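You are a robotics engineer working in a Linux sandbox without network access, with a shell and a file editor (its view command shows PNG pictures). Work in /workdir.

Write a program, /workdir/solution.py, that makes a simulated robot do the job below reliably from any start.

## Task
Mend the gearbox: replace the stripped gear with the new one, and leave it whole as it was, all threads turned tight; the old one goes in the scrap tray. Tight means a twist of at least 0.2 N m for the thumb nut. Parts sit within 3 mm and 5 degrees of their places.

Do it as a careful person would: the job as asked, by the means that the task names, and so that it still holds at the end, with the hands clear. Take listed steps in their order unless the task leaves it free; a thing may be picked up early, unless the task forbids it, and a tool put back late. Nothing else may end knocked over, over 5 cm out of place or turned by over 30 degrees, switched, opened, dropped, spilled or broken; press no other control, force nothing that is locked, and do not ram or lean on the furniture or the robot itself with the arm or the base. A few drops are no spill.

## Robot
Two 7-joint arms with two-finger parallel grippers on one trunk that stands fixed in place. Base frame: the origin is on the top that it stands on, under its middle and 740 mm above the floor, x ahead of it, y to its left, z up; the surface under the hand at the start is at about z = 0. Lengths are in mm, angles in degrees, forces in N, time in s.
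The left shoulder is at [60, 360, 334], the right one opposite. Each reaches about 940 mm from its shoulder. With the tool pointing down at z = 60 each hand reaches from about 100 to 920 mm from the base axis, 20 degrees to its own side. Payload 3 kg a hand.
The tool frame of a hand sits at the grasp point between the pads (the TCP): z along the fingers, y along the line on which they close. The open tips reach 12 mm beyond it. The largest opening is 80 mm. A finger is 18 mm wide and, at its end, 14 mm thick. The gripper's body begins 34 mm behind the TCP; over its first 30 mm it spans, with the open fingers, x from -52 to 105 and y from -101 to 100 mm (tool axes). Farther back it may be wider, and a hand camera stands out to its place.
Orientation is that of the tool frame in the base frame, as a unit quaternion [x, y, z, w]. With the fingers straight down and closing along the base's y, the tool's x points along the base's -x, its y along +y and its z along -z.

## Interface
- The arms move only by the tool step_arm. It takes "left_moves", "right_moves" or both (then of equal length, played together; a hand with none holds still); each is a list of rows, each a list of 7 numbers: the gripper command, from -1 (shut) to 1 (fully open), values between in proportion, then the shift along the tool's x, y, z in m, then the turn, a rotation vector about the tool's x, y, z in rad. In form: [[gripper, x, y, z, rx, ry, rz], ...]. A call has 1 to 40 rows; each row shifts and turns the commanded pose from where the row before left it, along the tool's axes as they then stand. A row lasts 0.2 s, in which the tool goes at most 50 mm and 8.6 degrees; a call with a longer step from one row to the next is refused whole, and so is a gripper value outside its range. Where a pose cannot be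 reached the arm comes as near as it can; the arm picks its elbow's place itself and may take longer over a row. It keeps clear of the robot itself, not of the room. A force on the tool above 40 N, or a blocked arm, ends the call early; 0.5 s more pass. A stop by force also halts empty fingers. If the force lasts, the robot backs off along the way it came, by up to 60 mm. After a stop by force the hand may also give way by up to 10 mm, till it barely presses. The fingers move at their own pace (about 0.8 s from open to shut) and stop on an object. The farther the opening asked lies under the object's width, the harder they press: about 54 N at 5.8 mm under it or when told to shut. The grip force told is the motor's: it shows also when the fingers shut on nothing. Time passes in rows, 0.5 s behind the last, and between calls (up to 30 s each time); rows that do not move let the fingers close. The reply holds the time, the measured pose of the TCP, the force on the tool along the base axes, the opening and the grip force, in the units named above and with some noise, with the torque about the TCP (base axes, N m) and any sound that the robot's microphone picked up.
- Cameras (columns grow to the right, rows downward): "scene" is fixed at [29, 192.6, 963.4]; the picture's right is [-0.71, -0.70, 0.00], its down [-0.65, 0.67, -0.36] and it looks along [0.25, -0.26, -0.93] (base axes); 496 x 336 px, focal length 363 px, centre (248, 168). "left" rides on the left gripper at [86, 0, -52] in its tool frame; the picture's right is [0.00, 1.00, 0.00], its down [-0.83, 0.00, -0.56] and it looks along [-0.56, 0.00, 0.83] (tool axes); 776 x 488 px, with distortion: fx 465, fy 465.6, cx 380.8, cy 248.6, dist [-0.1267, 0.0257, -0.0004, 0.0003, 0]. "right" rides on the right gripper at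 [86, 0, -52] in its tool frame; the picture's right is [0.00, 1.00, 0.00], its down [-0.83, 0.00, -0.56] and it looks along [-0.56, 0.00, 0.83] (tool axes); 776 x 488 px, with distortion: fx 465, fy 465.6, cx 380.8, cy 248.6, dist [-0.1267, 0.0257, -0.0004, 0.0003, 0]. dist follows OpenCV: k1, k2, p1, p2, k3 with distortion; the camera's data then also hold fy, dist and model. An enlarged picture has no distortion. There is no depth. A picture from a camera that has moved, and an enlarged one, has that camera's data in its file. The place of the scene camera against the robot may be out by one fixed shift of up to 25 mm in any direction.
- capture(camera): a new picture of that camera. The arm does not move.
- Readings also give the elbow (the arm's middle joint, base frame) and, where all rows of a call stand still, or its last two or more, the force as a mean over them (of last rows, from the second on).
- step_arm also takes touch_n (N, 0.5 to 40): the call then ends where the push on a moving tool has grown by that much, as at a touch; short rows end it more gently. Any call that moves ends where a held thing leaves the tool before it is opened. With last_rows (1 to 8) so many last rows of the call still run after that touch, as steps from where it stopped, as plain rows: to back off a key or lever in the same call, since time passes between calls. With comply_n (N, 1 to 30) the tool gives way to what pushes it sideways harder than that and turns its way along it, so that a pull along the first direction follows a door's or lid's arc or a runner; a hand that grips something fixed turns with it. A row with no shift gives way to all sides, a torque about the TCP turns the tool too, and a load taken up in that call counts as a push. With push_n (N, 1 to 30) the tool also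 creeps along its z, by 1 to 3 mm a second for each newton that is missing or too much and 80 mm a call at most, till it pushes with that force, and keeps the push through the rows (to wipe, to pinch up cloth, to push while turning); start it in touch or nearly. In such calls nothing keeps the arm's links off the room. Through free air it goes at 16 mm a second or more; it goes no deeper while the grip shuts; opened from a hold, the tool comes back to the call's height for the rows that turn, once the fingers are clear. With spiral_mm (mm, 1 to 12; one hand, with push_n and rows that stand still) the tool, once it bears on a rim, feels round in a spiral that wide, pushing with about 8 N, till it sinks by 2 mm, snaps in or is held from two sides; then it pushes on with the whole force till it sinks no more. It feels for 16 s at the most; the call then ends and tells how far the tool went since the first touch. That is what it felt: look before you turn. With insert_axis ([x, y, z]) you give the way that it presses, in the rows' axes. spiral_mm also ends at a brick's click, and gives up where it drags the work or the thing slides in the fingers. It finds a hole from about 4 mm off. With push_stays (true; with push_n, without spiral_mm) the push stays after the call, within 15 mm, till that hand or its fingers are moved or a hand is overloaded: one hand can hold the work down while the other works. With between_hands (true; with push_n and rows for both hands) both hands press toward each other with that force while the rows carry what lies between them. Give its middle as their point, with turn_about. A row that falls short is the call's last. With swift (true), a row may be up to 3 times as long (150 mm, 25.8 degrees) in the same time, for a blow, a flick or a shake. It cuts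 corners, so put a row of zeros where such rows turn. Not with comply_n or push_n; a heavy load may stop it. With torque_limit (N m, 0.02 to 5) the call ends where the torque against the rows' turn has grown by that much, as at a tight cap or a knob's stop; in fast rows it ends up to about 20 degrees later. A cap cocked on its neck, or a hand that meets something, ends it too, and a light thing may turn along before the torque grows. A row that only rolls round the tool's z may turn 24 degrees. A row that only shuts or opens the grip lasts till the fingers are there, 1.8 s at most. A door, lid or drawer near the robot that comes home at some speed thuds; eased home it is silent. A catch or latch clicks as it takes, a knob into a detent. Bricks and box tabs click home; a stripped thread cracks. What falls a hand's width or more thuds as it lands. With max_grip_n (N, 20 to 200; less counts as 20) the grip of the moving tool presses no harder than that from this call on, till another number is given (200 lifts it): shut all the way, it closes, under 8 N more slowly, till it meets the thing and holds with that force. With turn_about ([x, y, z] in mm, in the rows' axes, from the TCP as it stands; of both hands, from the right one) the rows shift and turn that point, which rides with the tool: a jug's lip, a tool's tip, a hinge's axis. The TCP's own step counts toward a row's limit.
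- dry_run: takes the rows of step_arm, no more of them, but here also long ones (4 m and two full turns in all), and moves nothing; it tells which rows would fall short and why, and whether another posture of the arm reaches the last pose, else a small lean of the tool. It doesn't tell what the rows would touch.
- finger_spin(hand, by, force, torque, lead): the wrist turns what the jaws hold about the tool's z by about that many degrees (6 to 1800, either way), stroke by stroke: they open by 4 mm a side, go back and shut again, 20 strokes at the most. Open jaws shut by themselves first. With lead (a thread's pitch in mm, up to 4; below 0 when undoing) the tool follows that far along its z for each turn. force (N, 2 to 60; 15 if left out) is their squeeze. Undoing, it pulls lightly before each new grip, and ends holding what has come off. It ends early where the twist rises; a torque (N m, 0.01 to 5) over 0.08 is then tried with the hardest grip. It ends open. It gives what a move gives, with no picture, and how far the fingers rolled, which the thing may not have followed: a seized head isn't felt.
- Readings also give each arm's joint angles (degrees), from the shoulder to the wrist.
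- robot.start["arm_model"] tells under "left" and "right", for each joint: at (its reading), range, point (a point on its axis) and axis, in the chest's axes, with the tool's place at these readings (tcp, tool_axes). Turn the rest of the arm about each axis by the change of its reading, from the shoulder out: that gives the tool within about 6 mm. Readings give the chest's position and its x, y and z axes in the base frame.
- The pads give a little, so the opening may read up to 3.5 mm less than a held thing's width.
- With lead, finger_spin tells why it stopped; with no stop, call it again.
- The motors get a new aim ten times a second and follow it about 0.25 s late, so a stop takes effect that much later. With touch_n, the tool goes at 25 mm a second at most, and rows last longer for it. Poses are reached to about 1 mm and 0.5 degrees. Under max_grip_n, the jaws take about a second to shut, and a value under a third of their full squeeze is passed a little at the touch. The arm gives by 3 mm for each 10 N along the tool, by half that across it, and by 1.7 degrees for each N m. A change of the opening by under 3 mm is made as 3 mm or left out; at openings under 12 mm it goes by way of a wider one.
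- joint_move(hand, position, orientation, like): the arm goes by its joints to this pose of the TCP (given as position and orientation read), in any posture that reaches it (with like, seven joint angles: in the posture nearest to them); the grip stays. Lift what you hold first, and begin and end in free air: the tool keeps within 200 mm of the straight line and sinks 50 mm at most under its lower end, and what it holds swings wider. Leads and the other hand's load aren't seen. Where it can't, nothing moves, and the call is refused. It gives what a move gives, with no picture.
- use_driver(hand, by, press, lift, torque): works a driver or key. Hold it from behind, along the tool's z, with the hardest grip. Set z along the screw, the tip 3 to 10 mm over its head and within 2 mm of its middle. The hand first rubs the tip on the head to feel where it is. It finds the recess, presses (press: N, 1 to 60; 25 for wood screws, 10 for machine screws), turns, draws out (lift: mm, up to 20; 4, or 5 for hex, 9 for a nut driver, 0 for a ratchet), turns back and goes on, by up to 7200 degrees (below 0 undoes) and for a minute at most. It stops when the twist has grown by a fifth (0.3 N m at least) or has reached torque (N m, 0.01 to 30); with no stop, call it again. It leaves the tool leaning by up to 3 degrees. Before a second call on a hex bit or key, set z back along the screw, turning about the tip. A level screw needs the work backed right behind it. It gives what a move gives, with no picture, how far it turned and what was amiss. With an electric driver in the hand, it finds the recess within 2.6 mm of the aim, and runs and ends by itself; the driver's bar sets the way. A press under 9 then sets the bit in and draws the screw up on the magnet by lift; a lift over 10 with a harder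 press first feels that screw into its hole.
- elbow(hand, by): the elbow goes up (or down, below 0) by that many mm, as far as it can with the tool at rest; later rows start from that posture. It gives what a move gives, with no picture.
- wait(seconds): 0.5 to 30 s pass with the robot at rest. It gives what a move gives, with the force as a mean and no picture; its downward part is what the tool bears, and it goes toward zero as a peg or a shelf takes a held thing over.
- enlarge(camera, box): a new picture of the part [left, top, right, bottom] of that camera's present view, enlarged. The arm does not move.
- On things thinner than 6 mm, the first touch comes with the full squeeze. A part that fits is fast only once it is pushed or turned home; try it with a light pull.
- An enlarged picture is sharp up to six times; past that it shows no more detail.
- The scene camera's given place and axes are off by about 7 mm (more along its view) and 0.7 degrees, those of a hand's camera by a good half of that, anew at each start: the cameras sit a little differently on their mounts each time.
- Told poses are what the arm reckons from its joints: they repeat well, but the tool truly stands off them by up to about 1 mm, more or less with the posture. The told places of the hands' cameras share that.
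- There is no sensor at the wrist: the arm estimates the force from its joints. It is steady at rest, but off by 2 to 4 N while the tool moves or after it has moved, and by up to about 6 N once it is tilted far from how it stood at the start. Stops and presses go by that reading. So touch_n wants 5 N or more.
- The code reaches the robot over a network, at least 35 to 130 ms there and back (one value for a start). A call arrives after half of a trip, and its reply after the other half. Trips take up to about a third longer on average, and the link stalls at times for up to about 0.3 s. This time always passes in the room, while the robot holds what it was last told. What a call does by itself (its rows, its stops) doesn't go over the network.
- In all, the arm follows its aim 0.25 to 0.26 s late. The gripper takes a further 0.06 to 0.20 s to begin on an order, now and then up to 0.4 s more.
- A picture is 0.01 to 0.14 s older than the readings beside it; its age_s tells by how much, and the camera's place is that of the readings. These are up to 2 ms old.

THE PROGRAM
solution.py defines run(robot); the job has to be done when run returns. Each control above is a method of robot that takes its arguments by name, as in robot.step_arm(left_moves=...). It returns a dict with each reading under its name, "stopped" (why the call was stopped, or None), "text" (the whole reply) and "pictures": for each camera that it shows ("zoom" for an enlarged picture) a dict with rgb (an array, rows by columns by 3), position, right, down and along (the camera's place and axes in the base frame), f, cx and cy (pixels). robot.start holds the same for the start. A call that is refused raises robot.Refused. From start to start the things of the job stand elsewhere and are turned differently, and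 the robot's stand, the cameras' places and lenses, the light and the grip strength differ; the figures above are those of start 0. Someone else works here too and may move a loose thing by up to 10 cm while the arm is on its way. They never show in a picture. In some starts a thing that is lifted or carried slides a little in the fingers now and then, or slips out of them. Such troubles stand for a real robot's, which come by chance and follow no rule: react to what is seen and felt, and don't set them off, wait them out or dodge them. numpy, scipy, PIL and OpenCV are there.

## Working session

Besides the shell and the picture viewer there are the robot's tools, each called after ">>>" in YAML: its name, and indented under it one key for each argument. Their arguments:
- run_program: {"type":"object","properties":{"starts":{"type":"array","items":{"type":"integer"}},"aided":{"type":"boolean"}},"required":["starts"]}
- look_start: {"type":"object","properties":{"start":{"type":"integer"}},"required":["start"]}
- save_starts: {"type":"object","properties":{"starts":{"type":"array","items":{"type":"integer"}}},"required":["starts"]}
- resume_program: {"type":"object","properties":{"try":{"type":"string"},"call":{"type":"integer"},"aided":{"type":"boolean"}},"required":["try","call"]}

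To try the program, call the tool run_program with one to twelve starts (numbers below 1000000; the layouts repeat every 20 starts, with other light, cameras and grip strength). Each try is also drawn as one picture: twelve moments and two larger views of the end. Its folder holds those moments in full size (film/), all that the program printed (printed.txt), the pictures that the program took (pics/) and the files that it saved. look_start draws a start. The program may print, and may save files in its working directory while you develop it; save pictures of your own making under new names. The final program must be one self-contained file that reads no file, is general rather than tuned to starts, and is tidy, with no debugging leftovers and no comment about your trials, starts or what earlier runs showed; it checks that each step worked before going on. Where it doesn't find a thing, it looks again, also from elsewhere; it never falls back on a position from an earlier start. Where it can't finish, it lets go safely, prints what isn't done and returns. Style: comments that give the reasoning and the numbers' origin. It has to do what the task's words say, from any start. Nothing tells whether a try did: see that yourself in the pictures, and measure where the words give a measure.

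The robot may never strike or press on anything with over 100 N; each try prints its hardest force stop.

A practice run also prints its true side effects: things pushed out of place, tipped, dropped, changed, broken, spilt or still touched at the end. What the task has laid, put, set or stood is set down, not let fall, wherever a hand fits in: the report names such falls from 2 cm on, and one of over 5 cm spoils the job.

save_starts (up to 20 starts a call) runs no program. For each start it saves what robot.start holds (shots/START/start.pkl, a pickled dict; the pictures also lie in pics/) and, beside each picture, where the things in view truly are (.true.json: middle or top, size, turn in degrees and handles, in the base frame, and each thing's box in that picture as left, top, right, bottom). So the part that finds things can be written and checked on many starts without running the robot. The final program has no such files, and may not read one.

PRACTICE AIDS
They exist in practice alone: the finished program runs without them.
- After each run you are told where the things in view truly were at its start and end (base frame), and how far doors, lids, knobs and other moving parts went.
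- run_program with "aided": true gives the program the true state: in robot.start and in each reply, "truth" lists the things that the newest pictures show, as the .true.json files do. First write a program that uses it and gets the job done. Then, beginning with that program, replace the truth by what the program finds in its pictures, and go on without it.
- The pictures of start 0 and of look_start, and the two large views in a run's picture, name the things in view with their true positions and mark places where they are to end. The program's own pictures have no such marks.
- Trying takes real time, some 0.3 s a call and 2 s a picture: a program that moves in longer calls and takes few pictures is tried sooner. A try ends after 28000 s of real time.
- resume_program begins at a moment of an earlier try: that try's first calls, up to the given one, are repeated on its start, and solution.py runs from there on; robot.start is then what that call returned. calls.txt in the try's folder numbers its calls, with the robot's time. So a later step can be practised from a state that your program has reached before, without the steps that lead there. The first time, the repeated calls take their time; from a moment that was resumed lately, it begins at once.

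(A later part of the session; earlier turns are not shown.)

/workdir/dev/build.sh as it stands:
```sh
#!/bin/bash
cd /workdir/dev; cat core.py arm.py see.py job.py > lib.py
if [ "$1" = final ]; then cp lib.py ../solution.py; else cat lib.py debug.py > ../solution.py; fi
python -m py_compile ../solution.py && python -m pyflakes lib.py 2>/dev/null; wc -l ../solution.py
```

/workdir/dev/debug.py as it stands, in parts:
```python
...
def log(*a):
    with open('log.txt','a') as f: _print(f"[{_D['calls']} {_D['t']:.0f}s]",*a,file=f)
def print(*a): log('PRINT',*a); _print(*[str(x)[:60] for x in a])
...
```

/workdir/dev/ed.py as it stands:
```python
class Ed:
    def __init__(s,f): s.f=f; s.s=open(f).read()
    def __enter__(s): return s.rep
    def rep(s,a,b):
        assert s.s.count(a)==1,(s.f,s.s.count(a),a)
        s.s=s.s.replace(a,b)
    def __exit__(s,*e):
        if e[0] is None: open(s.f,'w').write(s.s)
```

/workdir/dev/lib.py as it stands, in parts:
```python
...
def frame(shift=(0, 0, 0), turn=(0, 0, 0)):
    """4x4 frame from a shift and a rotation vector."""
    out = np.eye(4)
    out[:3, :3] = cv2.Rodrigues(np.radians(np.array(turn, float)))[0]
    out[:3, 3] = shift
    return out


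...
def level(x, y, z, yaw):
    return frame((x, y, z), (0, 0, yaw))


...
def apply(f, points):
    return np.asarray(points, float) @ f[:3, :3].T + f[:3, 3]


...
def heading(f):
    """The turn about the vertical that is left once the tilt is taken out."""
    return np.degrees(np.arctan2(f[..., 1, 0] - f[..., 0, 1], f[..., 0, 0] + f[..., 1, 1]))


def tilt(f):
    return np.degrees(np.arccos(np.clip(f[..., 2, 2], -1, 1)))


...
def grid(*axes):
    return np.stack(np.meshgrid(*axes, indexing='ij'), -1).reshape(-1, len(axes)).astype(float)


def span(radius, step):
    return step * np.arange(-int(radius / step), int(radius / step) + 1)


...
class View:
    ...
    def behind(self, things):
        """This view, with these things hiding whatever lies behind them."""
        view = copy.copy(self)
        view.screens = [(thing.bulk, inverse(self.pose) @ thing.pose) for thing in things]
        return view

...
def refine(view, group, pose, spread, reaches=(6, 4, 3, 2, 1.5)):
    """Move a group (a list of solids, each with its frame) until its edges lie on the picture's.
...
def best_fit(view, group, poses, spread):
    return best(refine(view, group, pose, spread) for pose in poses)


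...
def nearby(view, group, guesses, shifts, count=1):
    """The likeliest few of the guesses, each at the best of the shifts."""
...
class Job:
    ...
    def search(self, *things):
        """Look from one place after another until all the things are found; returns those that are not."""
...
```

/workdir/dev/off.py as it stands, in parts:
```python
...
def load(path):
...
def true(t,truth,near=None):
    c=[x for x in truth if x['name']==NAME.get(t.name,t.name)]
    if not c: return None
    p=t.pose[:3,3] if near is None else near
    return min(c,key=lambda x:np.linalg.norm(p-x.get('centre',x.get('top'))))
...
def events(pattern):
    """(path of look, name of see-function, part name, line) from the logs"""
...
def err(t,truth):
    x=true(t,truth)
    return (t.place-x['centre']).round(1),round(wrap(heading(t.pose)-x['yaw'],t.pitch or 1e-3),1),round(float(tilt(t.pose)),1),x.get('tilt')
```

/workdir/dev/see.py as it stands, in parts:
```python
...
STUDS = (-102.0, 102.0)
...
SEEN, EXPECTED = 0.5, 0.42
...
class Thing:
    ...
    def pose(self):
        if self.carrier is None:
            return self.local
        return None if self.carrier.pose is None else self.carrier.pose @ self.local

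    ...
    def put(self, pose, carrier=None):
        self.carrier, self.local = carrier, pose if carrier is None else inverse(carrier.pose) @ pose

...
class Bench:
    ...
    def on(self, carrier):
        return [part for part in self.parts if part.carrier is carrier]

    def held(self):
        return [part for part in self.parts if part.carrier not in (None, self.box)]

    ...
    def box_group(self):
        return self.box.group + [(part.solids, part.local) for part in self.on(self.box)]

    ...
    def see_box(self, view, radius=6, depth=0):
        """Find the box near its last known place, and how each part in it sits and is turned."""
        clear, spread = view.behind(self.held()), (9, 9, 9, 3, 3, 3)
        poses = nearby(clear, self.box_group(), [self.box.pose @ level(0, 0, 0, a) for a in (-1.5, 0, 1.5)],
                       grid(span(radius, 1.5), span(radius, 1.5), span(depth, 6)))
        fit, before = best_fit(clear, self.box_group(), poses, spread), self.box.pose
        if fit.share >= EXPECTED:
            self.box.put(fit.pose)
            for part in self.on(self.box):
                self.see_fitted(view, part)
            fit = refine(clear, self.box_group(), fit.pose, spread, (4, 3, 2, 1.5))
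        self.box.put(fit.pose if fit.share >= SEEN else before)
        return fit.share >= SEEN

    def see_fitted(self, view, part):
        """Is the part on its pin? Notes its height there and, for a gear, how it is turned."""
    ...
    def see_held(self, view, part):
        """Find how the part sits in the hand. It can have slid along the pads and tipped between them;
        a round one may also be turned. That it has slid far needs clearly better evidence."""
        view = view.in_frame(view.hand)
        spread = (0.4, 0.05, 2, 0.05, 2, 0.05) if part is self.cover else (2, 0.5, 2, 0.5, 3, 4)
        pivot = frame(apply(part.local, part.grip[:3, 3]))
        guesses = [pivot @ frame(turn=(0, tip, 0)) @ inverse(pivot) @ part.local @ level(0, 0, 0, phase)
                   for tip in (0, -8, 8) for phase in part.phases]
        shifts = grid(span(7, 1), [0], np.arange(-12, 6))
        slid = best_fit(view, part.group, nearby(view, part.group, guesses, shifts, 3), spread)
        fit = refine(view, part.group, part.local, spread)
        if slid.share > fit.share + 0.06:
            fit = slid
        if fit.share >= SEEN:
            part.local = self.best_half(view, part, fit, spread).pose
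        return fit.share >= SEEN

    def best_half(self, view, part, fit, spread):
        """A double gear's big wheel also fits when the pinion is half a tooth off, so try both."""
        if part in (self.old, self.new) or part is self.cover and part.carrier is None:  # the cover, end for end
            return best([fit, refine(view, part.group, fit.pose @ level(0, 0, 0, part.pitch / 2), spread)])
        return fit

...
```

View /workdir/dev/v.png

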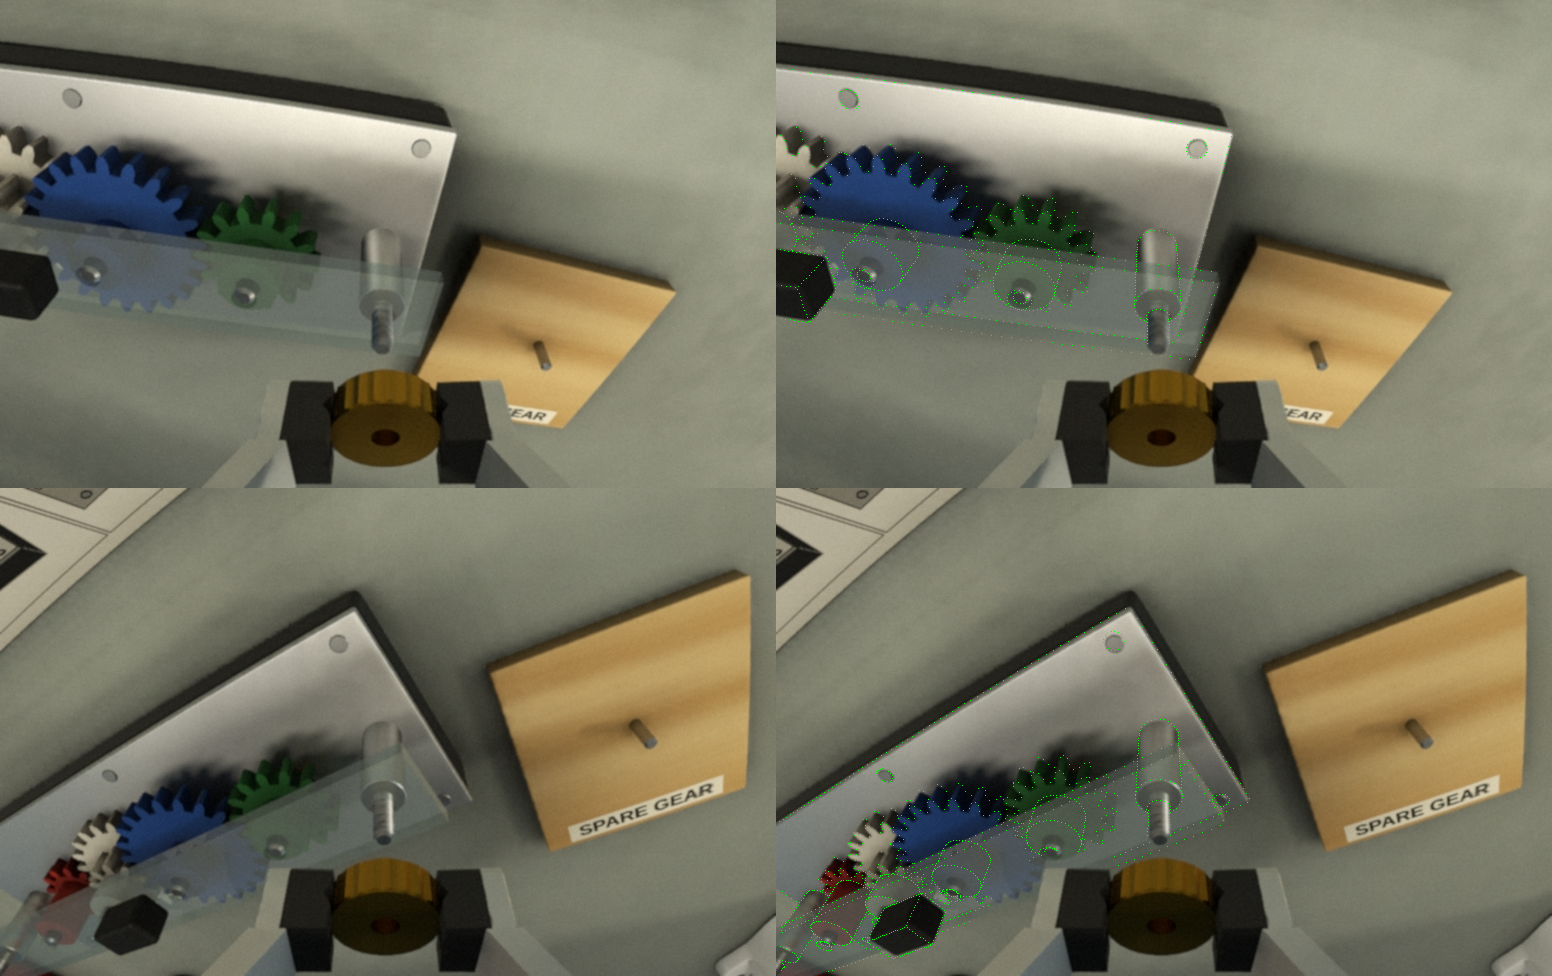

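```bash
cd /workdir/dev; cat > t73.py <<'EOF'
from off import *
import time,random,os
from multiprocessing import Pool
cv2.setNumThreads(1)
ev=[e for p in ('041_*',) for e in events(p) if e[1]=='see_box']
def f(e):
    out=[]
    for var in 'ABCD':
        b,v,arm,tr=load(e[0])
        if b.cover.carrier is not b.box or not arm.calibrated: return None
        t=true(b.box,tr)
        if t is None: return None
        if var in 'BD': b.cover.solids[0].flat=False
        clear=v.behind(b.held())
        if var in 'CD':
            spread=(9,9,9,.1,.1,3); b.box.put(level(*b.box.pose[:3,3],heading(b.box.pose)))
        else: spread=(9,9,9,3,3,3)
        poses=nearby(clear,b.box_group(),[b.box.pose@level(0,0,0,a) for a in(-1.5,0,1.5)],grid(span(6,1.5),span(6,1.5),[0]))
        fit=best_fit(clear,b.box_group(),poses,spread); b.box.put(fit.pose)
        for part in b.on(b.box): b.see_fitted(v,part)
        fit=refine(clear,b.box_group(),fit.pose,spread,(4,3,2,1.5))
        T=level(*t['centre'][:2],0,t['yaw'])
        u=min(STUDS,key=lambda u:np.linalg.norm(apply(T,(u,0,77))-arm.pose[:3,3]))
        d=apply(fit.pose,(u,0,77))-apply(T,(u,0,77))
        # a wrong match: the box shifted 20 mm along itself, or 15 across
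        wrong=max(best_fit(clear,b.box_group(),nearby(clear,b.box_group(),[fit.pose@frame(s)],grid(span(6,1.5),span(6,1.5),[0])),spread).share for s in((25,0,0),(-40,0,0),(0,20,0)))
        out.append((fit.share,np.hypot(*d[:2]),d[2],tilt(fit.pose),wrong))
    return e[0][14:],np.array(out)
with Pool(2) as P: R=[r for r in P.map(f,ev) if r]
pickle.dump(R,open('/tmp/t73.pk','wb'))
A=np.array([r[1] for r in R]); print(len(R))
for i,n in enumerate('ABCD'):
    print(n,'share min/5%/med',np.percentile(A[:,i,0],[0,5,50]),'xy med/95/max',np.percentile(A[:,i,1],[50,95,100]),'z',np.percentile(A[:,i,2],[0,50,100]),'tilt',np.percentile(A[:,i,3],[50,100]),'wrong med/95/max',np.percentile(A[:,i,4],[50,95,100]))
for r in sorted(R,key=lambda r:r[1][0,0])[:8]: print(r[0],r[1][:,0],r[1][:,1])
EOF
time timeout 570 python t73.py
```

```text
192
A share min/5%/med [0.47 0.58 0.69] xy med/95/max [0.89 1.81 2.49] z [-1.52  0.28  2.7 ] tilt [0.35 2.65] wrong med/95/max [0.26 0.33 0.39]
B share min/5%/med [0.55 0.58 0.71] xy med/95/max [0.93 1.84 2.78] z [-1.5   0.29  3.08] tilt [0.4  2.99] wrong med/95/max [0.33 0.38 0.47]
C share min/5%/med [0.42 0.57 0.69] xy med/95/max [0.89 1.66 2.43] z [-1.43  0.25  2.57] tilt [0.19 0.58] wrong med/95/max [0.26 0.32 0.39]
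D share min/5%/med [0.47 0.58 0.72] xy med/95/max [0.88 1.73 2.48] z [-1.46  0.28  2.43] tilt [0.17 0.6 ] wrong med/95/max [0.33 0.38 0.46]
041_start117/v046 [0.47 0.62 0.44 0.54] [0.88 1.13 1.08 1.02]
041_start117/v048 [0.48 0.58 0.42 0.47] [1.17 1.24 0.8  1.11]
041_start117/v045 [0.51 0.59 0.47 0.53] [0.98 1.48 1.09 1.14]
041_start117/v050 [0.52 0.58 0.54 0.58] [1.56 1.8  1.27 1.31]
041_start117/v051 [0.55 0.56 0.54 0.59] [0.63 0.6  0.34 0.3 ]
041_start112/v052 [0.56 0.58 0.49 0.53] [1.48 1.31 1.24 1.19]
041_start117/v017 [0.56 0.57 0.57 0.54] [1.26 1.22 1.16 1.07]
041_start118/v047 [0.57 0.57 0.58 0.53] [0.87 1.11 0.89 0.79]
real	7m43.841s
user	14m31.440s
sys	0m2.293s
```

```bash
cd /workdir/dev; cat > /tmp/e102.py <<'EOF'
from ed import Ed
with Ed('see.py') as rep:
    rep("""        self.box.put(fit.pose if fit.share >= SEEN else before)
        return fit.share >= SEEN
""","""        self.box.put(fit.pose if fit.share >= EXPECTED else before)
        return fit.share >= EXPECTED
""")
EOF
PYTHONPATH=. python /tmp/e102.py; ./build.sh; cat > margins.py <<'EOF'
"""lowest accepted shares, per kind of look"""
import sys,re,glob,collections
R=collections.defaultdict(list)
for f in sorted(glob.glob(f'/workdir/runs/{sys.argv[1]}_*/log.txt')):
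    n=0
    for l in open(f):
        m=re.search(r'LOOK (\d+)',l)
        if m: n=m[1]
        m=re.search(r'\]   (see_\w+|find) (.+?) (True|False).*s \[(.*)',l)
        if m:
            s=[float(x) for x in re.findall(r'(?<![a-z])\b\d\.\d+',m[4])]
            if s: R[m[1],m[2],m[3]].append((max(s),f.split('/')[3][9:]+'/'+str(n)))
for k in sorted(R):
    v=sorted(R[k],reverse=k[2]=='False'); print(*k,len(v),' '.join(f'{a}@{b}' for a,b in v[:3]))
EOF
python margins.py 041
```

```text
1720 ../solution.py
find gear board True 12 0.72@116/10 0.73@118/10 0.73@120/10
find gearbox True 14 0.58@117/49 0.59@113/1 0.59@122/1
find leaflet False 4 0.44@113/11 0.31@113/1 0.3@117/1
find leaflet True 24 0.58@115/1 0.6@120/1 0.71@112/1
find new gear True 12 0.75@112/10 0.77@116/10 0.78@120/10
find scrap tray True 24 0.65@119/51 0.68@119/10 0.69@112/55
find thumb nut True 1 0.9@116/52
see_box gearbox False 2 0.49@117/48 0.48@117/46
see_box gearbox True 407 0.48@117/45 0.51@117/50 0.54@117/51
see_fitted blue gear True 36 0.59@116/60 0.59@118/54 0.66@113/56
see_fitted cover True 36 0.66@112/42 0.66@122/19 0.67@119/19
see_fitted green gear True 12 0.57@122/53 0.63@116/60 0.63@120/52
see_fitted new gear True 24 0.66@117/35 0.69@115/53 0.72@112/57
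see_fitted red gear True 12 0.63@112/57 0.63@121/56 0.65@113/56
see_fitted stripped gear True 12 0.71@123/27 0.72@116/28 0.72@117/28
see_fitted thumb nut True 127 0.64@112/52 0.65@113/52 0.65@117/52
see_held blue gear True 25 0.72@117/39 0.77@118/25 0.8@121/39
see_held cover False 1 0.49@121/22
see_held cover True 23 0.5@118/39 0.51@114/40 0.51@122/39
see_held new gear True 14 0.75@116/33 0.76@117/34 0.8@112/35
see_held stripped gear True 12 0.65@116/30 0.65@123/29 0.69@117/30
see_held thumb nut True 51 0.75@118/47 0.77@118/48 0.78@114/50
see_loose blue gear True 26 0.83@119/35 0.84@119/26 0.86@115/26
see_loose cover True 24 0.66@119/38 0.68@119/22 0.71@117/23
see_loose new gear True 24 0.78@117/32 0.79@116/34 0.79@117/33
see_loose stripped gear True 24 0.69@115/52 0.72@116/59 0.74@120/51
see_loose thumb nut True 52 0.76@113/44 0.77@112/43 0.77@116/53
see_tray scrap tray True 12 0.6@112/32 0.64@116/30 0.64@122/29
```

```bash
cd /workdir/dev; cat > t74.py <<'EOF'
from off import *
ev=[e for p in ('034_*','036_*','037_*','038_*','039_*','040_*','041_*') for e in events(p) if e[1]=='see_held']
sh=lambda e:max(float(x) for x in re.findall(r'\d\.\d+',e[3][e[3].rfind('['):]))
for e in ev:
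    if sh(e)<0.51 or 'False' in e[3]:
        b,v,arm,tr=load(e[0]); p=b.held()[0]
        if true(p,tr) is None: continue
        e0=err(p,tr); lib.SEEN=0.3; r=b.see_held(v,p); lib.SEEN=0.5
        print(e[0][14:],p.name,sh(e),e0[0],e0[1],'->',err(p,tr)[:3],err(p,tr)[3])
EOF
python t74.py
```

```text
034_start16/v049 cover 0.42 [-0.   0.7 -1.7] -0.4 -> (array([-0.7, -0.2, -0.9]), np.float64(-0.4), 2.7) 2
034_start9/v041 cover 0.34 [-1.   0.  -0.4] 0.3 -> (array([-1.1, -0. ,  0.3]), np.float64(0.3), 0.8) 1
036_start14/v021 cover 0.41 [ 0.7  0.1 -0.3] 0.2 -> (array([ 0.9, -0. , -0.9]), np.float64(0.2), 1.1) 0
036_start14/v047 cover 0.5 [0.8 0.1 7.3] 0.3 -> (array([ 1.4, -0.3, -1.5]), np.float64(0.3), 0.7) 1
036_start18/v043 cover 0.43 [ 0.9  0.2 -0.7] 0.6 -> (array([ 0.7,  0.3, -0.3]), np.float64(0.6), 0.4) 1
037_start15/v026 cover 0.47 [-1.8  5.6  8.8] -178.9 -> (array([-0.3,  7.1,  5.3]), np.float64(-179.0), 8.3) 0
037_start16/v021 cover 0.44 [-0.5  0.2 -0.6] -0.7 -> (array([-0.6,  0.1, -0.1]), np.float64(-0.7), 0.5) 0
037_start16/v026 cover 0.45 [-0.6  0.5 -0.2] -0.3 -> (array([-0.6,  0.3, -0.2]), np.float64(-0.3), 1.7) 0
038_start10/v053 cover 0.43 [-0.6  0.4  4. ] -0.1 -> (array([-0.7,  0.4, -0.3]), np.float64(-0.1), 1.3) 1
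038_start19/v030 cover 0.39 [0.2 0.5 0.7] 0.2 -> (array([-0.6,  0.4,  0.4]), np.float64(0.2), 3.1) 0
039_start1/v026 cover 0.41 [ 0.6  0.7 -0.3] -0.1 -> (array([ 0.8,  0.9, -0.4]), np.float64(-0.1), 0.1) 0
039_start14/v045 cover 0.41 [ 1.3  0.1 -1.5] 0.3 -> (array([ 1.6, -0.1, -1.8]), np.float64(0.3), 1.3) 1
039_start16/v044 cover 0.39 [-0.2  0.5 -0.4] -0.2 -> (array([-0.9, -0.4,  0.1]), np.float64(-0.2), 2.5) 1
040_start4/v058 thumb nut 0.48 [-0.2 -0.3  1. ] -0.0 -> (array([ 0. , -0.4,  0.4]), np.float64(-0.0), 90.0) 90
040_start6/v025 cover 0.45 [-0.3  1.1  0.7] 0.4 -> (array([-0.7,  0.9,  0.5]), np.float64(0.4), 0.5) 0
041_start118/v039 cover 0.5 [ 0.1  0.8 -1. ] 0.1 -> (array([ 0.1,  0.9, -0.5]), np.float64(0.0), 0.9) 1
041_start121/v022 cover 0.49 [ 0.4  1.3 -0.1] 0.0 -> (array([0.6, 1.2, 0.6]), np.float64(0.1), 1.3) 0
```

```bash
cd /workdir/dev; cat > /tmp/e103.py <<'EOF'
from ed import Ed
with Ed('see.py') as rep:
    rep("""        if fit.share >= SEEN:
            part.local = self.best_half(view, part, fit, spread).pose
        return fit.share >= SEEN
""","""        if fit.share >= EXPECTED:
            part.local = self.best_half(view, part, fit, spread).pose
        return fit.share >= EXPECTED
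""")
EOF
PYTHONPATH=. python /tmp/e103.py; ./build.sh
```

```text
1720 ../solution.py
```

>>> run_program:
  starts: [124,125,126,127,128,129,130,131,132,133,134,135]
  aided: true

```text
start 124: the program ran to its end; ended at 830 s after 369 calls; force stops 0; side effects: none; picture: runs/042_start124/film.png
truly, at the start (base frame, mm): gearbox base middle [305.0, 7.0, 39.0], turned -72.0 degrees; red gear middle [285.0, 67.0, 44.0], turned -72.0 degrees; new gear middle [341.0, -213.0, 22.0], turned 167.0 degrees; blue gear middle [310.0, -9.0, 49.0], turned -72.0 degrees; green gear middle [324.0, -52.0, 49.0], turned -72.0 degrees; clear cover middle [305.0, 7.0, 70.0], turned -72.0 degrees; thumb nut middle [273.0, 104.0, 72.0], turned -72.0 degrees; thumb nut middle [337.0, -90.0, 72.0], turned -72.0 degrees; stripped gear middle [300.0, 30.0, 44.0], turned -72.0 degrees; scrap top [343.0, 295.0, 4.0], turned -74.0 degrees; gearbox leaflet middle [588.0, 23.0, 133.0], turned -82.0 degrees; gear board middle [353.0, -277.0, 12.0], turned -57.0 degrees; scrap tray middle [343.0, 295.0, 14.0], turned -74.0 degrees
truly, at the end (base frame, mm): gearbox base middle [304.0, 6.0, 39.0], turned -72.0 degrees; red gear middle [285.0, 66.0, 44.0], turned -72.0 degrees; new gear middle [297.0, 28.0, 44.0], turned 110.0 degrees; blue gear middle [310.0, -10.0, 49.0], turned -121.0 degrees; green gear middle [324.0, -53.0, 49.0], turned -70.0 degrees; clear cover middle [305.0, 6.0, 69.0], turned -72.0 degrees; thumb nut middle [272.0, 103.0, 72.0], turned 4.0 degrees; thumb nut middle [336.0, -91.0, 72.0], turned 107.0 degrees; stripped gear middle [342.0, 300.0, 19.0], turned 15.0 degrees; scrap top [343.0, 295.0, 4.0], turned -74.0 degrees
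The gearbox is mended, and the stripped gear lies in the scr

start 125: the program ran to its end; ended at 899 s after 382 calls; force stops 0; side effects: none; picture: runs/042_start125/film.png
truly, at the start (base frame, mm): gearbox base middle [300.0, -17.0, 39.0], turned -90.0 degrees; red gear middle [300.0, 46.0, 44.0], turned -90.0 degrees; new gear middle [304.0, -328.0, 24.0], turned -122.0 degrees; blue gear middle [300.0, -34.0, 49.0], turned -90.0 degrees; green gear middle [299.0, -79.0, 49.0], turned -90.0 degrees; clear cover middle [300.0, -17.0, 70.0], turned -90.0 degrees; thumb nut middle [300.0, 85.0, 72.0], turned -90.0 degrees; thumb nut middle [299.0, -119.0, 72.0], turned -90.0 degrees; stripped gear middle [303.0, 6.0, 44.0], turned -90.0 degrees; scrap top [303.0, 205.0, 4.0], turned -72.0 degrees; gearbox leaflet middle [590.0, -7.0, 133.0], turned -84.0 degrees; gear board middle [353.0, -316.0, 12.0], turned -126.0 degrees; scrap tray middle [303.0, 205.0, 14.0], turned -72.0 degrees
truly, at the end (base frame, mm): gearbox base middle [300.0, -17.0, 39.0], turned -91.0 degrees; red gear middle [301.0, 46.0, 44.0], turned -88.0 degrees; new gear middle [301.0, 6.0, 44.0], turned -129.0 degrees; blue gear middle [300.0, -34.0, 49.0], turned -7.0 degrees; green gear middle [300.0, -79.0, 49.0], turned -92.0 degrees; clear cover middle [300.0, -17.0, 69.0], turned -91.0 degrees; thumb nut middle [302.0, 85.0, 72.0], turned 157.0 degrees; thumb nut middle [299.0, -119.0, 72.0], turned 109.0 degrees; stripped gear middle [307.0, 202.0, 19.0], turned -120.0 degrees; scrap top [303.0, 205.0, 4.0], turned -72.0 degrees
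the fingers missed the blue gear
the blue gear was not in its place
The gearbox is mended, and the stripped gear lies in the scr

start 126: the program ran to its end; ended at 1160 s after 574 calls; force stops 0; side effects: none; picture: runs/042_start126/film.png
truly, at the start (base frame, mm): gearbox base middle [193.0, -118.0, 39.0], turned -60.0 degrees; red gear middle [161.0, -64.0, 44.0], turned -60.0 degrees; new gear middle [348.0, -356.0, 24.0], turned 68.0 degrees; blue gear middle [201.0, -133.0, 49.0], turned -60.0 degrees; green gear middle [224.0, -172.0, 49.0], turned -60.0 degrees; clear cover middle [193.0, -118.0, 70.0], turned -60.0 degrees; thumb nut middle [142.0, -30.0, 72.0], turned -60.0 degrees; thumb nut middle [244.0, -206.0, 72.0], turned -60.0 degrees; stripped gear middle [184.0, -97.0, 44.0], turned -60.0 degrees; scrap top [292.0, 165.0, 4.0], turned -115.0 degrees; gearbox leaflet middle [579.0, -122.0, 133.0], turned -91.0 degrees; gear board middle [333.0, -328.0, 12.0], turned -82.0 degrees
truly, at the end (base frame, mm): gearbox base middle [190.0, -114.0, 39.0], turned -60.0 degrees; red gear middle [158.0, -59.0, 44.0], turned -60.0 degrees; new gear middle [179.0, -94.0, 44.0], turned 85.0 degrees; blue gear middle [199.0, -128.0, 49.0], turned -109.0 degrees; green gear middle [222.0, -167.0, 49.0], turned -59.0 degrees; clear cover middle [190.0, -114.0, 69.0], turned -59.0 degrees; thumb nut middle [139.0, -26.0, 72.0], turned -62.0 degrees; thumb nut middle [242.0, -202.0, 72.0], turned -169.0 degrees; stripped gear middle [287.0, 165.0, 19.0], turned 105.0 degrees; scrap top [292.0, 165.0, 4.0], turned -115.0 degrees
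The gearbox is mended, and the stripped gear lies in the scr

start 127: the program ran to its end; ended at 809 s after 365 calls; force stops 0; side effects: none; picture: runs/042_start127/film.png
truly, at the start (base frame, mm): gearbox base middle [361.0, -71.0, 39.0], turned -89.0 degrees; red gear middle [360.0, -8.0, 44.0], turned -89.0 degrees; new gear middle [294.0, -332.0, 21.0], turned 121.0 degrees; blue gear middle [361.0, -88.0, 49.0], turned -89.0 degrees; green gear middle [362.0, -133.0, 49.0], turned -89.0 degrees; clear cover middle [361.0, -71.0, 70.0], turned -89.0 degrees; thumb nut middle [359.0, 31.0, 72.0], turned -89.0 degrees; thumb nut middle [363.0, -173.0, 72.0], turned -89.0 degrees; stripped gear middle [364.0, -48.0, 44.0], turned -89.0 degrees; scrap top [296.0, 192.0, 4.0], turned -113.0 degrees; gearbox leaflet middle [575.0, -79.0, 133.0], turned -92.0 degrees; gear board middle [353.0, -271.0, 12.0], turned -89.0 degrees; scrap tray middle [296.0, 192.0, 14.0], turned -113.0 degrees
truly, at the end (base frame, mm): gearbox base middle [361.0, -71.0, 39.0], turned -88.0 degrees; red gear middle [359.0, -8.0, 44.0], turned -95.0 degrees; new gear middle [361.0, -48.0, 44.0], turned 61.0 degrees; blue gear middle [362.0, -88.0, 49.0], turned -140.0 degrees; green gear middle [363.0, -132.0, 49.0], turned -84.0 degrees; clear cover middle [362.0, -71.0, 69.0], turned -89.0 degrees; thumb nut middle [358.0, 31.0, 72.0], turned -130.0 degrees; thumb nut middle [364.0, -173.0, 72.0], turned 127.0 degrees; stripped gear middle [294.0, 197.0, 19.0], turned 15.0 degrees; scrap top [296.0, 193.0, 4.0], turned -113.0 degrees
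The gearbox is mended, and the stripped gear lies in the scr

start 128: the program ran to its end; ended at 859 s after 371 calls; force stops 0; side effects: none; picture: runs/042_start128/film.png
truly, at the start (base frame, mm): gearbox base middle [263.0, -24.0, 39.0], turned -141.0 degrees; red gear middle [312.0, 16.0, 44.0], turned -141.0 degrees; new gear middle [404.0, -227.0, 24.0], turned -128.0 degrees; blue gear middle [250.0, -34.0, 49.0], turned -141.0 degrees; green gear middle [215.0, -63.0, 49.0], turned -141.0 degrees; clear cover middle [263.0, -24.0, 70.0], turned -141.0 degrees; thumb nut middle [343.0, 41.0, 72.0], turned -141.0 degrees; thumb nut middle [184.0, -88.0, 72.0], turned -141.0 degrees; stripped gear middle [283.0, -11.0, 44.0], turned -141.0 degrees; scrap top [346.0, 279.0, 4.0], turned -122.0 degrees; gearbox leaflet middle [607.0, -15.0, 133.0], turned -87.0 degrees; scrap tray middle [346.0, 279.0, 14.0], turned -122.0 degrees; gear board middle [398.0, -222.0, 12.0], turned -128.0 degrees
truly, at the end (base frame, mm): gearbox base middle [263.0, -21.0, 39.0], turned -142.0 degrees; red gear middle [312.0, 18.0, 44.0], turned -144.0 degrees; new gear middle [281.0, -7.0, 44.0], turned -70.0 degrees; blue gear middle [249.0, -31.0, 49.0], turned 136.0 degrees; green gear middle [214.0, -59.0, 49.0], turned -142.0 degrees; clear cover middle [263.0, -20.0, 69.0], turned -142.0 degrees; thumb nut middle [343.0, 42.0, 72.0], turned 156.0 degrees; thumb nut middle [183.0, -84.0, 72.0], turned 179.0 degrees; stripped gear middle [349.0, 275.0, 19.0], turned -150.0 degrees; scrap top [346.0, 279.0, 4.0], turned -122.0 degrees
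the blue gear has moved
The gearbox is mended, and the stripped gear lies in the scr

start 129: the program ran to its end; ended at 887 s after 365 calls; force stops 0; side effects: none; picture: runs/042_start129/film.png
truly, at the start (base frame, mm): gearbox base middle [322.0, -80.0, 39.0], turned -68.0 degrees; red gear middle [299.0, -22.0, 44.0], turned -68.0 degrees; new gear middle [408.0, -317.0, 23.0], turned 14.0 degrees; blue gear middle [328.0, -96.0, 49.0], turned -68.0 degrees; green gear middle [345.0, -138.0, 49.0], turned -68.0 degrees; clear cover middle [322.0, -80.0, 70.0], turned -68.0 degrees; thumb nut middle [284.0, 15.0, 72.0], turned -68.0 degrees; thumb nut middle [360.0, -175.0, 72.0], turned -68.0 degrees; stripped gear middle [316.0, -58.0, 44.0], turned -68.0 degrees; scrap top [311.0, 172.0, 4.0], turned 35.0 degrees; gearbox leaflet middle [602.0, 4.0, 133.0], turned -97.0 degrees; gear board middle [343.0, -319.0, 12.0], turned -71.0 degrees; scrap tray middle [311.0, 172.0, 14.0], turned 35.0 degrees
truly, at the end (base frame, mm): gearbox base middle [323.0, -77.0, 39.0], turned -68.0 degrees; red gear middle [299.0, -19.0, 44.0], turned -68.0 degrees; new gear middle [314.0, -56.0, 44.0], turned -104.0 degrees; blue gear middle [329.0, -93.0, 49.0], turned -117.0 degrees; green gear middle [346.0, -135.0, 49.0], turned -68.0 degrees; clear cover middle [323.0, -78.0, 69.0], turned -68.0 degrees; thumb nut middle [285.0, 18.0, 72.0], turned 117.0 degrees; thumb nut middle [360.0, -172.0, 72.0], turned 151.0 degrees; stripped gear middle [309.0, 178.0, 19.0], turned 15.0 degrees; scrap top [311.0, 172.0, 4.0], turned 35.0 degrees
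The gearbox is mended, and the stripped gear lies in the scr

start 130: the program ran to its end; ended at 889 s after 385 calls; force stops 0; side effects: none; picture: runs/042_start130/film.png
truly, at the start (base frame, mm): gearbox base middle [303.0, 50.0, 39.0], turned -96.0 degrees; red gear middle [310.0, 112.0, 44.0], turned -96.0 degrees; new gear middle [263.0, -149.0, 24.0], turned -116.0 degrees; blue gear middle [301.0, 33.0, 49.0], turned -96.0 degrees; green gear middle [296.0, -12.0, 49.0], turned -96.0 degrees; clear cover middle [303.0, 50.0, 70.0], turned -96.0 degrees; thumb nut middle [314.0, 151.0, 72.0], turned -96.0 degrees; thumb nut middle [292.0, -52.0, 72.0], turned -96.0 degrees; stripped gear middle [308.0, 72.0, 44.0], turned -96.0 degrees; scrap top [283.0, 355.0, 4.0], turned -98.0 degrees; gearbox leaflet middle [579.0, 44.0, 133.0], turned -88.0 degrees; gear board middle [286.0, -182.0, 12.0], turned -116.0 degrees; scrap tray middle [283.0, 355.0, 14.0], turned -98.0 degrees
truly, at the end (base frame, mm): gearbox base middle [304.0, 50.0, 39.0], turned -96.0 degrees; red gear middle [310.0, 112.0, 44.0], turned -96.0 degrees; new gear middle [306.0, 73.0, 44.0], turned -23.0 degrees; blue gear middle [302.0, 33.0, 49.0], turned -96.0 degrees; green gear middle [297.0, -12.0, 49.0], turned -96.0 degrees; clear cover middle [303.0, 49.0, 69.0], turned -96.0 degrees; thumb nut middle [314.0, 151.0, 72.0], turned -124.0 degrees; thumb nut middle [293.0, -52.0, 72.0], turned 105.0 degrees; stripped gear middle [286.0, 352.0, 19.0], turned -135.0 degrees; scrap top [283.0, 355.0, 4.0], turned -98.0 degrees
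the fingers missed the blue gear
the blue gear has moved
The gearbox is mended, and the stripped gear lies in the scr

start 131: the program ran to its end; ended at 912 s after 410 calls; force stops 0; side effects: none; picture: runs/042_start131/film.png
truly, at the start (base frame, mm): gearbox base middle [244.0, 33.0, 39.0], turned -107.0 degrees; red gear middle [262.0, 94.0, 44.0], turned -107.0 degrees; new gear middle [370.0, -212.0, 22.0], turned -46.0 degrees; blue gear middle [239.0, 17.0, 49.0], turned -107.0 degrees; green gear middle [226.0, -26.0, 49.0], turned -107.0 degrees; clear cover middle [244.0, 33.0, 70.0], turned -107.0 degrees; thumb nut middle [273.0, 131.0, 72.0], turned -107.0 degrees; thumb nut middle [214.0, -64.0, 72.0], turned -107.0 degrees; stripped gear middle [253.0, 55.0, 44.0], turned -107.0 degrees; scrap top [291.0, 296.0, 4.0], turned -101.0 degrees; gearbox leaflet middle [585.0, 11.0, 133.0], turned -84.0 degrees; gear board middle [331.0, -270.0, 12.0], turned -94.0 degrees; scrap tray middle [291.0, 296.0, 14.0], turned -101.0 degrees
truly, at the end (base frame, mm): gearbox base middle [244.0, 34.0, 39.0], turned -106.0 degrees; red gear middle [261.0, 94.0, 44.0], turned -106.0 degrees; new gear middle [250.0, 56.0, 44.0], turned 147.0 degrees; blue gear middle [240.0, 18.0, 49.0], turned -41.0 degrees; green gear middle [227.0, -26.0, 49.0], turned -106.0 degrees; clear cover middle [244.0, 34.0, 69.0], turned -106.0 degrees; thumb nut middle [272.0, 132.0, 72.0], turned -154.0 degrees; thumb nut middle [216.0, -64.0, 72.0], turned 88.0 degrees; stripped gear middle [294.0, 296.0, 19.0], turned -150.0 degrees; scrap top [291.0, 296.0, 4.0], turned -101.0 degrees
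the blue gear has moved
the thumb nut slipped out of the fingers
The gearbox is mended, and the stripped gear lies in the scr

start 132: the program ran to its end; ended at 1034 s after 487 calls; force stops 0; side effects: none; picture: runs/042_start132/film.png
truly, at the start (base frame, mm): gearbox base middle [259.0, -2.0, 39.0], turned -168.0 degrees; red gear middle [320.0, 12.0, 44.0], turned -168.0 degrees; new gear middle [434.0, -240.0, 22.0], turned -8.0 degrees; blue gear middle [242.0, -5.0, 49.0], turned -168.0 degrees; green gear middle [198.0, -15.0, 49.0], turned -168.0 degrees; clear cover middle [259.0, -2.0, 70.0], turned -168.0 degrees; thumb nut middle [358.0, 20.0, 72.0], turned -168.0 degrees; thumb nut middle [159.0, -23.0, 72.0], turned -168.0 degrees; stripped gear middle [282.0, 0.0, 44.0], turned -168.0 degrees; scrap top [298.0, 244.0, 4.0], turned -152.0 degrees; gearbox leaflet middle [603.0, 71.0, 133.0], turned -95.0 degrees; scrap tray middle [298.0, 244.0, 14.0], turned -152.0 degrees; gear board middle [394.0, -185.0, 12.0], turned -127.0 degrees
truly, at the end (base frame, mm): gearbox base middle [255.0, 0.0, 39.0], turned -170.0 degrees; red gear middle [317.0, 12.0, 44.0], turned -170.0 degrees; new gear middle [278.0, 5.0, 44.0], turned 10.0 degrees; blue gear middle [239.0, -3.0, 49.0], turned -170.0 degrees; green gear middle [194.0, -11.0, 49.0], turned -170.0 degrees; clear cover middle [254.0, 1.0, 69.0], turned -169.0 degrees; thumb nut middle [355.0, 19.0, 72.0], turned -114.0 degrees; thumb nut middle [155.0, -18.0, 72.0], turned -119.0 degrees; stripped gear middle [300.0, 243.0, 19.0], turned -150.0 degrees; scrap top [298.0, 244.0, 4.0], turned -152.0 degrees
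The gearbox is mended, and the stripped gear lies in the scr

start 133: the program ran to its end; ended at 837 s after 369 calls; force stops 0; side effects: none; picture: runs/042_start133/film.png
truly, at the start (base frame, mm): gearbox base middle [410.0, 38.0, 39.0], turned -99.0 degrees; red gear middle [420.0, 101.0, 44.0], turned -99.0 degrees; new gear middle [306.0, -244.0, 24.0], turned 21.0 degrees; blue gear middle [407.0, 22.0, 49.0], turned -99.0 degrees; green gear middle [400.0, -23.0, 49.0], turned -99.0 degrees; clear cover middle [410.0, 38.0, 70.0], turned -99.0 degrees; thumb nut middle [426.0, 139.0, 72.0], turned -99.0 degrees; thumb nut middle [394.0, -62.0, 72.0], turned -99.0 degrees; stripped gear middle [416.0, 61.0, 44.0], turned -99.0 degrees; gearbox leaflet middle [610.0, -35.0, 133.0], turned -85.0 degrees; scrap tray middle [291.0, 283.0, 14.0], turned -114.0 degrees; gear board middle [349.0, -222.0, 12.0], turned -109.0 degrees
truly, at the end (base frame, mm): gearbox base middle [410.0, 37.0, 39.0], turned -98.0 degrees; red gear middle [419.0, 99.0, 44.0], turned -98.0 degrees; new gear middle [413.0, 60.0, 44.0], turned 82.0 degrees; blue gear middle [408.0, 20.0, 49.0], turned -98.0 degrees; green gear middle [402.0, -24.0, 49.0], turned -98.0 degrees; clear cover middle [410.0, 37.0, 69.0], turned -98.0 degrees; thumb nut middle [425.0, 138.0, 72.0], turned -142.0 degrees; thumb nut middle [396.0, -64.0, 72.0], turned -123.0 degrees; stripped gear middle [294.0, 278.0, 19.0], turned -150.0 degrees; scrap top [291.0, 283.0, 4.0], turned -114.0 degrees
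The gearbox is mended, and the stripped gear lies in the scr

start 134: the program ran to its end; ended at 817 s after 366 calls; force stops 0; side effects: none; picture: runs/042_start134/film.png
truly, at the start (base frame, mm): gearbox base middle [275.0, -20.0, 39.0], turned -116.0 degrees; red gear middle [302.0, 37.0, 44.0], turned -116.0 degrees; new gear middle [347.0, -262.0, 24.0], turned 40.0 degrees; blue gear middle [267.0, -35.0, 49.0], turned -116.0 degrees; green gear middle [247.0, -75.0, 49.0], turned -116.0 degrees; clear cover middle [275.0, -20.0, 70.0], turned -116.0 degrees; thumb nut middle [320.0, 72.0, 72.0], turned -116.0 degrees; thumb nut middle [229.0, -111.0, 72.0], turned -116.0 degrees; stripped gear middle [287.0, 0.0, 44.0], turned -116.0 degrees; scrap top [349.0, 205.0, 4.0], turned 19.0 degrees; gear board middle [389.0, -258.0, 12.0], turned -83.0 degrees; gearbox leaflet middle [601.0, -30.0, 133.0], turned -95.0 degrees; scrap tray middle [349.0, 205.0, 14.0], turned 19.0 degrees
truly, at the end (base frame, mm): gearbox base middle [274.0, -18.0, 39.0], turned -117.0 degrees; red gear middle [302.0, 38.0, 44.0], turned -117.0 degrees; new gear middle [284.0, 2.0, 44.0], turned 63.0 degrees; blue gear middle [266.0, -33.0, 49.0], turned -117.0 degrees; green gear middle [246.0, -73.0, 49.0], turned -117.0 degrees; clear cover middle [274.0, -18.0, 69.0], turned -117.0 degrees; thumb nut middle [320.0, 73.0, 72.0], turned -159.0 degrees; thumb nut middle [228.0, -109.0, 72.0], turned -137.0 degrees; stripped gear middle [351.0, 203.0, 19.0], turned -149.0 degrees; scrap top [349.0, 205.0, 4.0], turned 19.0 degrees
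The gearbox is mended, and the stripped gear lies in the scr

start 135: the program ran to its end; ended at 841 s after 379 calls; force stops 0; side effects: none; picture: runs/042_start135/film.png
truly, at the start (base frame, mm): gearbox base middle [284.0, -121.0, 39.0], turned -47.0 degrees; red gear middle [241.0, -75.0, 44.0], turned -47.0 degrees; new gear middle [359.0, -319.0, 24.0], turned 137.0 degrees; blue gear middle [296.0, -134.0, 49.0], turned -47.0 degrees; green gear middle [327.0, -167.0, 49.0], turned -47.0 degrees; clear cover middle [284.0, -121.0, 70.0], turned -47.0 degrees; thumb nut middle [215.0, -47.0, 72.0], turned -47.0 degrees; thumb nut middle [354.0, -196.0, 72.0], turned -47.0 degrees; stripped gear middle [271.0, -102.0, 44.0], turned -47.0 degrees; scrap top [369.0, 141.0, 4.0], turned 130.0 degrees; gearbox leaflet middle [609.0, -39.0, 133.0], turned -86.0 degrees; scrap tray middle [369.0, 141.0, 14.0], turned 130.0 degrees; gear board middle [403.0, -337.0, 12.0], turned -114.0 degrees
truly, at the end (base frame, mm): gearbox base middle [285.0, -120.0, 39.0], turned -46.0 degrees; red gear middle [241.0, -74.0, 44.0], turned -46.0 degrees; new gear middle [269.0, -103.0, 44.0], turned 134.0 degrees; blue gear middle [296.0, -132.0, 49.0], turned -47.0 degrees; green gear middle [328.0, -164.0, 49.0], turned -46.0 degrees; clear cover middle [285.0, -120.0, 69.0], turned -46.0 degrees; thumb nut middle [214.0, -46.0, 72.0], turned -149.0 degrees; thumb nut middle [355.0, -193.0, 72.0], turned -154.0 degrees; stripped gear middle [368.0, 147.0, 19.0], turned 0.0 degrees; scrap top [369.0, 141.0, 4.0], turned 130.0 degrees
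The gearbox is mended, and the stripped gear lies in the scr
```

```bash
cd /workdir/dev; python margins.py 042; for d in ../runs/042_*; do echo $d $(grep -E "\-> wring" $d/log.txt | awk '{print $NF}' | tr '\n' ' '); done; echo; for d in ../runs/04[12]_*; do echo ${d:8} $(grep -E "\-> slide_on" $d/log.txt | awk '{print $NF}' | tr '\n' ' ') spirals $(grep -c spiral_mm $d/log.txt) sways $(grep -c SWAY $d/log.txt) maxF $(grep -oE "F \[[^]]*\]" $d/log.txt | tr -d 'F[],' | awk '{m=sqrt($1*$1+$2*$2+$3*$3); if(m>x)x=m}END{print x}'); done
```

```text
find blue gear True 1 0.81@125/40
find gear board True 12 0.7@126/11 0.76@124/11 0.77@125/11
find gearbox True 12 0.64@129/1 0.66@133/1 0.67@127/1
find leaflet False 12 0.44@127/1 0.34@133/11 0.34@130/1
find leaflet True 24 0.64@135/1 0.78@131/1 0.85@127/2
find new gear True 12 0.76@135/10 0.77@125/11 0.77@129/11
find scrap tray True 24 0.59@133/53 0.6@133/11 0.69@131/58
find thumb nut True 1 0.87@131/46
see_box gearbox True 411 0.55@127/25 0.57@135/41 0.59@124/49
see_fitted blue gear True 36 0.63@133/55 0.65@124/55 0.66@134/54
see_fitted cover True 36 0.62@131/19 0.67@131/44 0.68@133/42
see_fitted green gear True 12 0.65@133/55 0.67@132/57 0.69@134/54
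see_fitted new gear True 24 0.62@129/53 0.64@124/55 0.71@128/55
see_fitted red gear True 12 0.58@132/57 0.63@129/53 0.65@133/55
see_fitted stripped gear True 12 0.71@129/28 0.73@127/28 0.75@124/29
see_fitted thumb nut True 132 0.67@126/12 0.69@126/13 0.69@127/44
see_held blue gear True 24 0.79@133/38 0.81@131/25 0.83@133/27
see_held cover True 25 0.42@125/24 0.46@133/41 0.5@131/43
see_held new gear True 14 0.77@131/35 0.79@131/36 0.8@129/33
see_held stripped gear True 13 0.64@127/30 0.67@129/30 0.69@124/31
see_held thumb nut True 49 0.76@128/14 0.76@134/43 0.77@128/49
see_loose blue gear False 1 0.4@125/39
see_loose blue gear True 29 0.83@131/38 0.84@131/26 0.86@131/39
see_loose cover True 24 0.71@131/22 0.71@131/42 0.75@134/39
see_loose new gear True 21 0.82@131/34 0.82@132/33 0.83@127/32
see_loose stripped gear True 26 0.7@135/51 0.72@126/63 0.73@127/52
see_loose thumb nut True 50 0.75@130/44 0.77@132/43 0.78@124/16
see_tray scrap tray True 12 0.61@129/30 0.62@132/31 0.63@127/30
../runs/042_start124 0.32 0.43 0.64 0.4
../runs/042_start125 0.35 0.36 0.38 0.34
../runs/042_start126 0.5 0.5 0.35 0.5
../runs/042_start127 0.51 0.43 0.52 0.64
../runs/042_start128 0.38 0.49 0.49 0.57
../runs/042_start129 0.54 0.35 0.68 0.48
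../runs/042_start130 0.31 0.54 0.52 0.53
../runs/042_start131 0.44 0.54 0.24 0.31 0.49
../runs/042_start132 0.47 0.43 0.44 0.36
../runs/042_start133 0.35 0.25 0.5 0.56 0.33
../runs/042_start134 0.46 0.66 0.32 0.39
../runs/042_start135 0.36 0.45 0.11 0.34 0.26 0.21 0.33

041_start112 0.43 0.06 0.25 0.48 -0.53 spirals 0 sways 0 maxF 10.7954
041_start113 0.24 -0.48 -0.02 0.58 -1.39 spirals 1 sways 0 maxF 8.96382
041_start114 0.64 0.04 0.03 -0.86 0.79 spirals 0 sways 0 maxF 10.5816
041_start115 0.3 0.2 0.11 -0.37 -0.25 spirals 0 sways 0 maxF 9.05373
041_start116 0.64 -0.61 -0.33 1.01 -1.22 spirals 0 sways 0 maxF 9.68349
041_start117 0.78 -0.48 -0.74 -2.27 0.92 spirals 1 sways 0 maxF 7.6909
041_start118 0.85 -0.08 -0.07 0.76 -1.01 spirals 2 sways 0 maxF 7.82496
041_start119 0.54 0.14 -0.39 -1.4 0.26 spirals 1 sways 0 maxF 12.3268
041_start120 0.34 0.0 -0.29 0.08 -0.68 spirals 0 sways 0 maxF 8.25167
041_start121 1.05 -0.1 0.06 0.59 -1.11 spirals 0 sways 0 maxF 10.3774
041_start122 0.89 0.17 -0.64 0.55 -0.85 spirals 0 sways 1 maxF 7.36274
041_start123 0.34 0.38 -0.36 0.15 -1.19 spirals 0 sways 0 maxF 7.5591
042_start124 0.6 0.02 -0.15 -0.61 0.57 spirals 0 sways 0 maxF 8.54459
042_start125 0.96 -0.58 -0.45 -0.88 0.34 spirals 0 sways 0 maxF 8.06598
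042_start126 0.61 0.34 -0.14 -0.58 0.36 spirals 0 sways 0 maxF 7.32325
042_start127 0.3 -0.33 -0.51 -0.99 0.86 spirals 0 sways 0 maxF 8.24682
042_start128 0.5 0.23 0.02 -1.06 1.11 spirals 1 sways 0 maxF 8.06226
042_start129 0.48 -0.16 -0.22 -0.82 1.26 spirals 1 sways 0 maxF 7.09436
042_start130 0.7 -0.19 0.43 0.65 -1.3 spirals 0 sways 0 maxF 8.7647
042_start131 0.88 -0.11 -0.16 0.56 -0.98 spirals 0 sways 0 maxF 6.20403
042_start132 0.58 0.16 -0.51 0.76 -0.11 spirals 0 sways 0 maxF 18.2003
042_start133 0.31 -0.62 -0.54 0.7 -1.76 spirals 0 sways 0 maxF 8.93644
042_start134 0.54 -0.09 -0.01 -0.34 0.41 spirals 0 sways 0 maxF 9.66385
042_start135 0.65 0.47 0.12 -0.82 0.08 spirals 0 sways 0 maxF 6.53988
```

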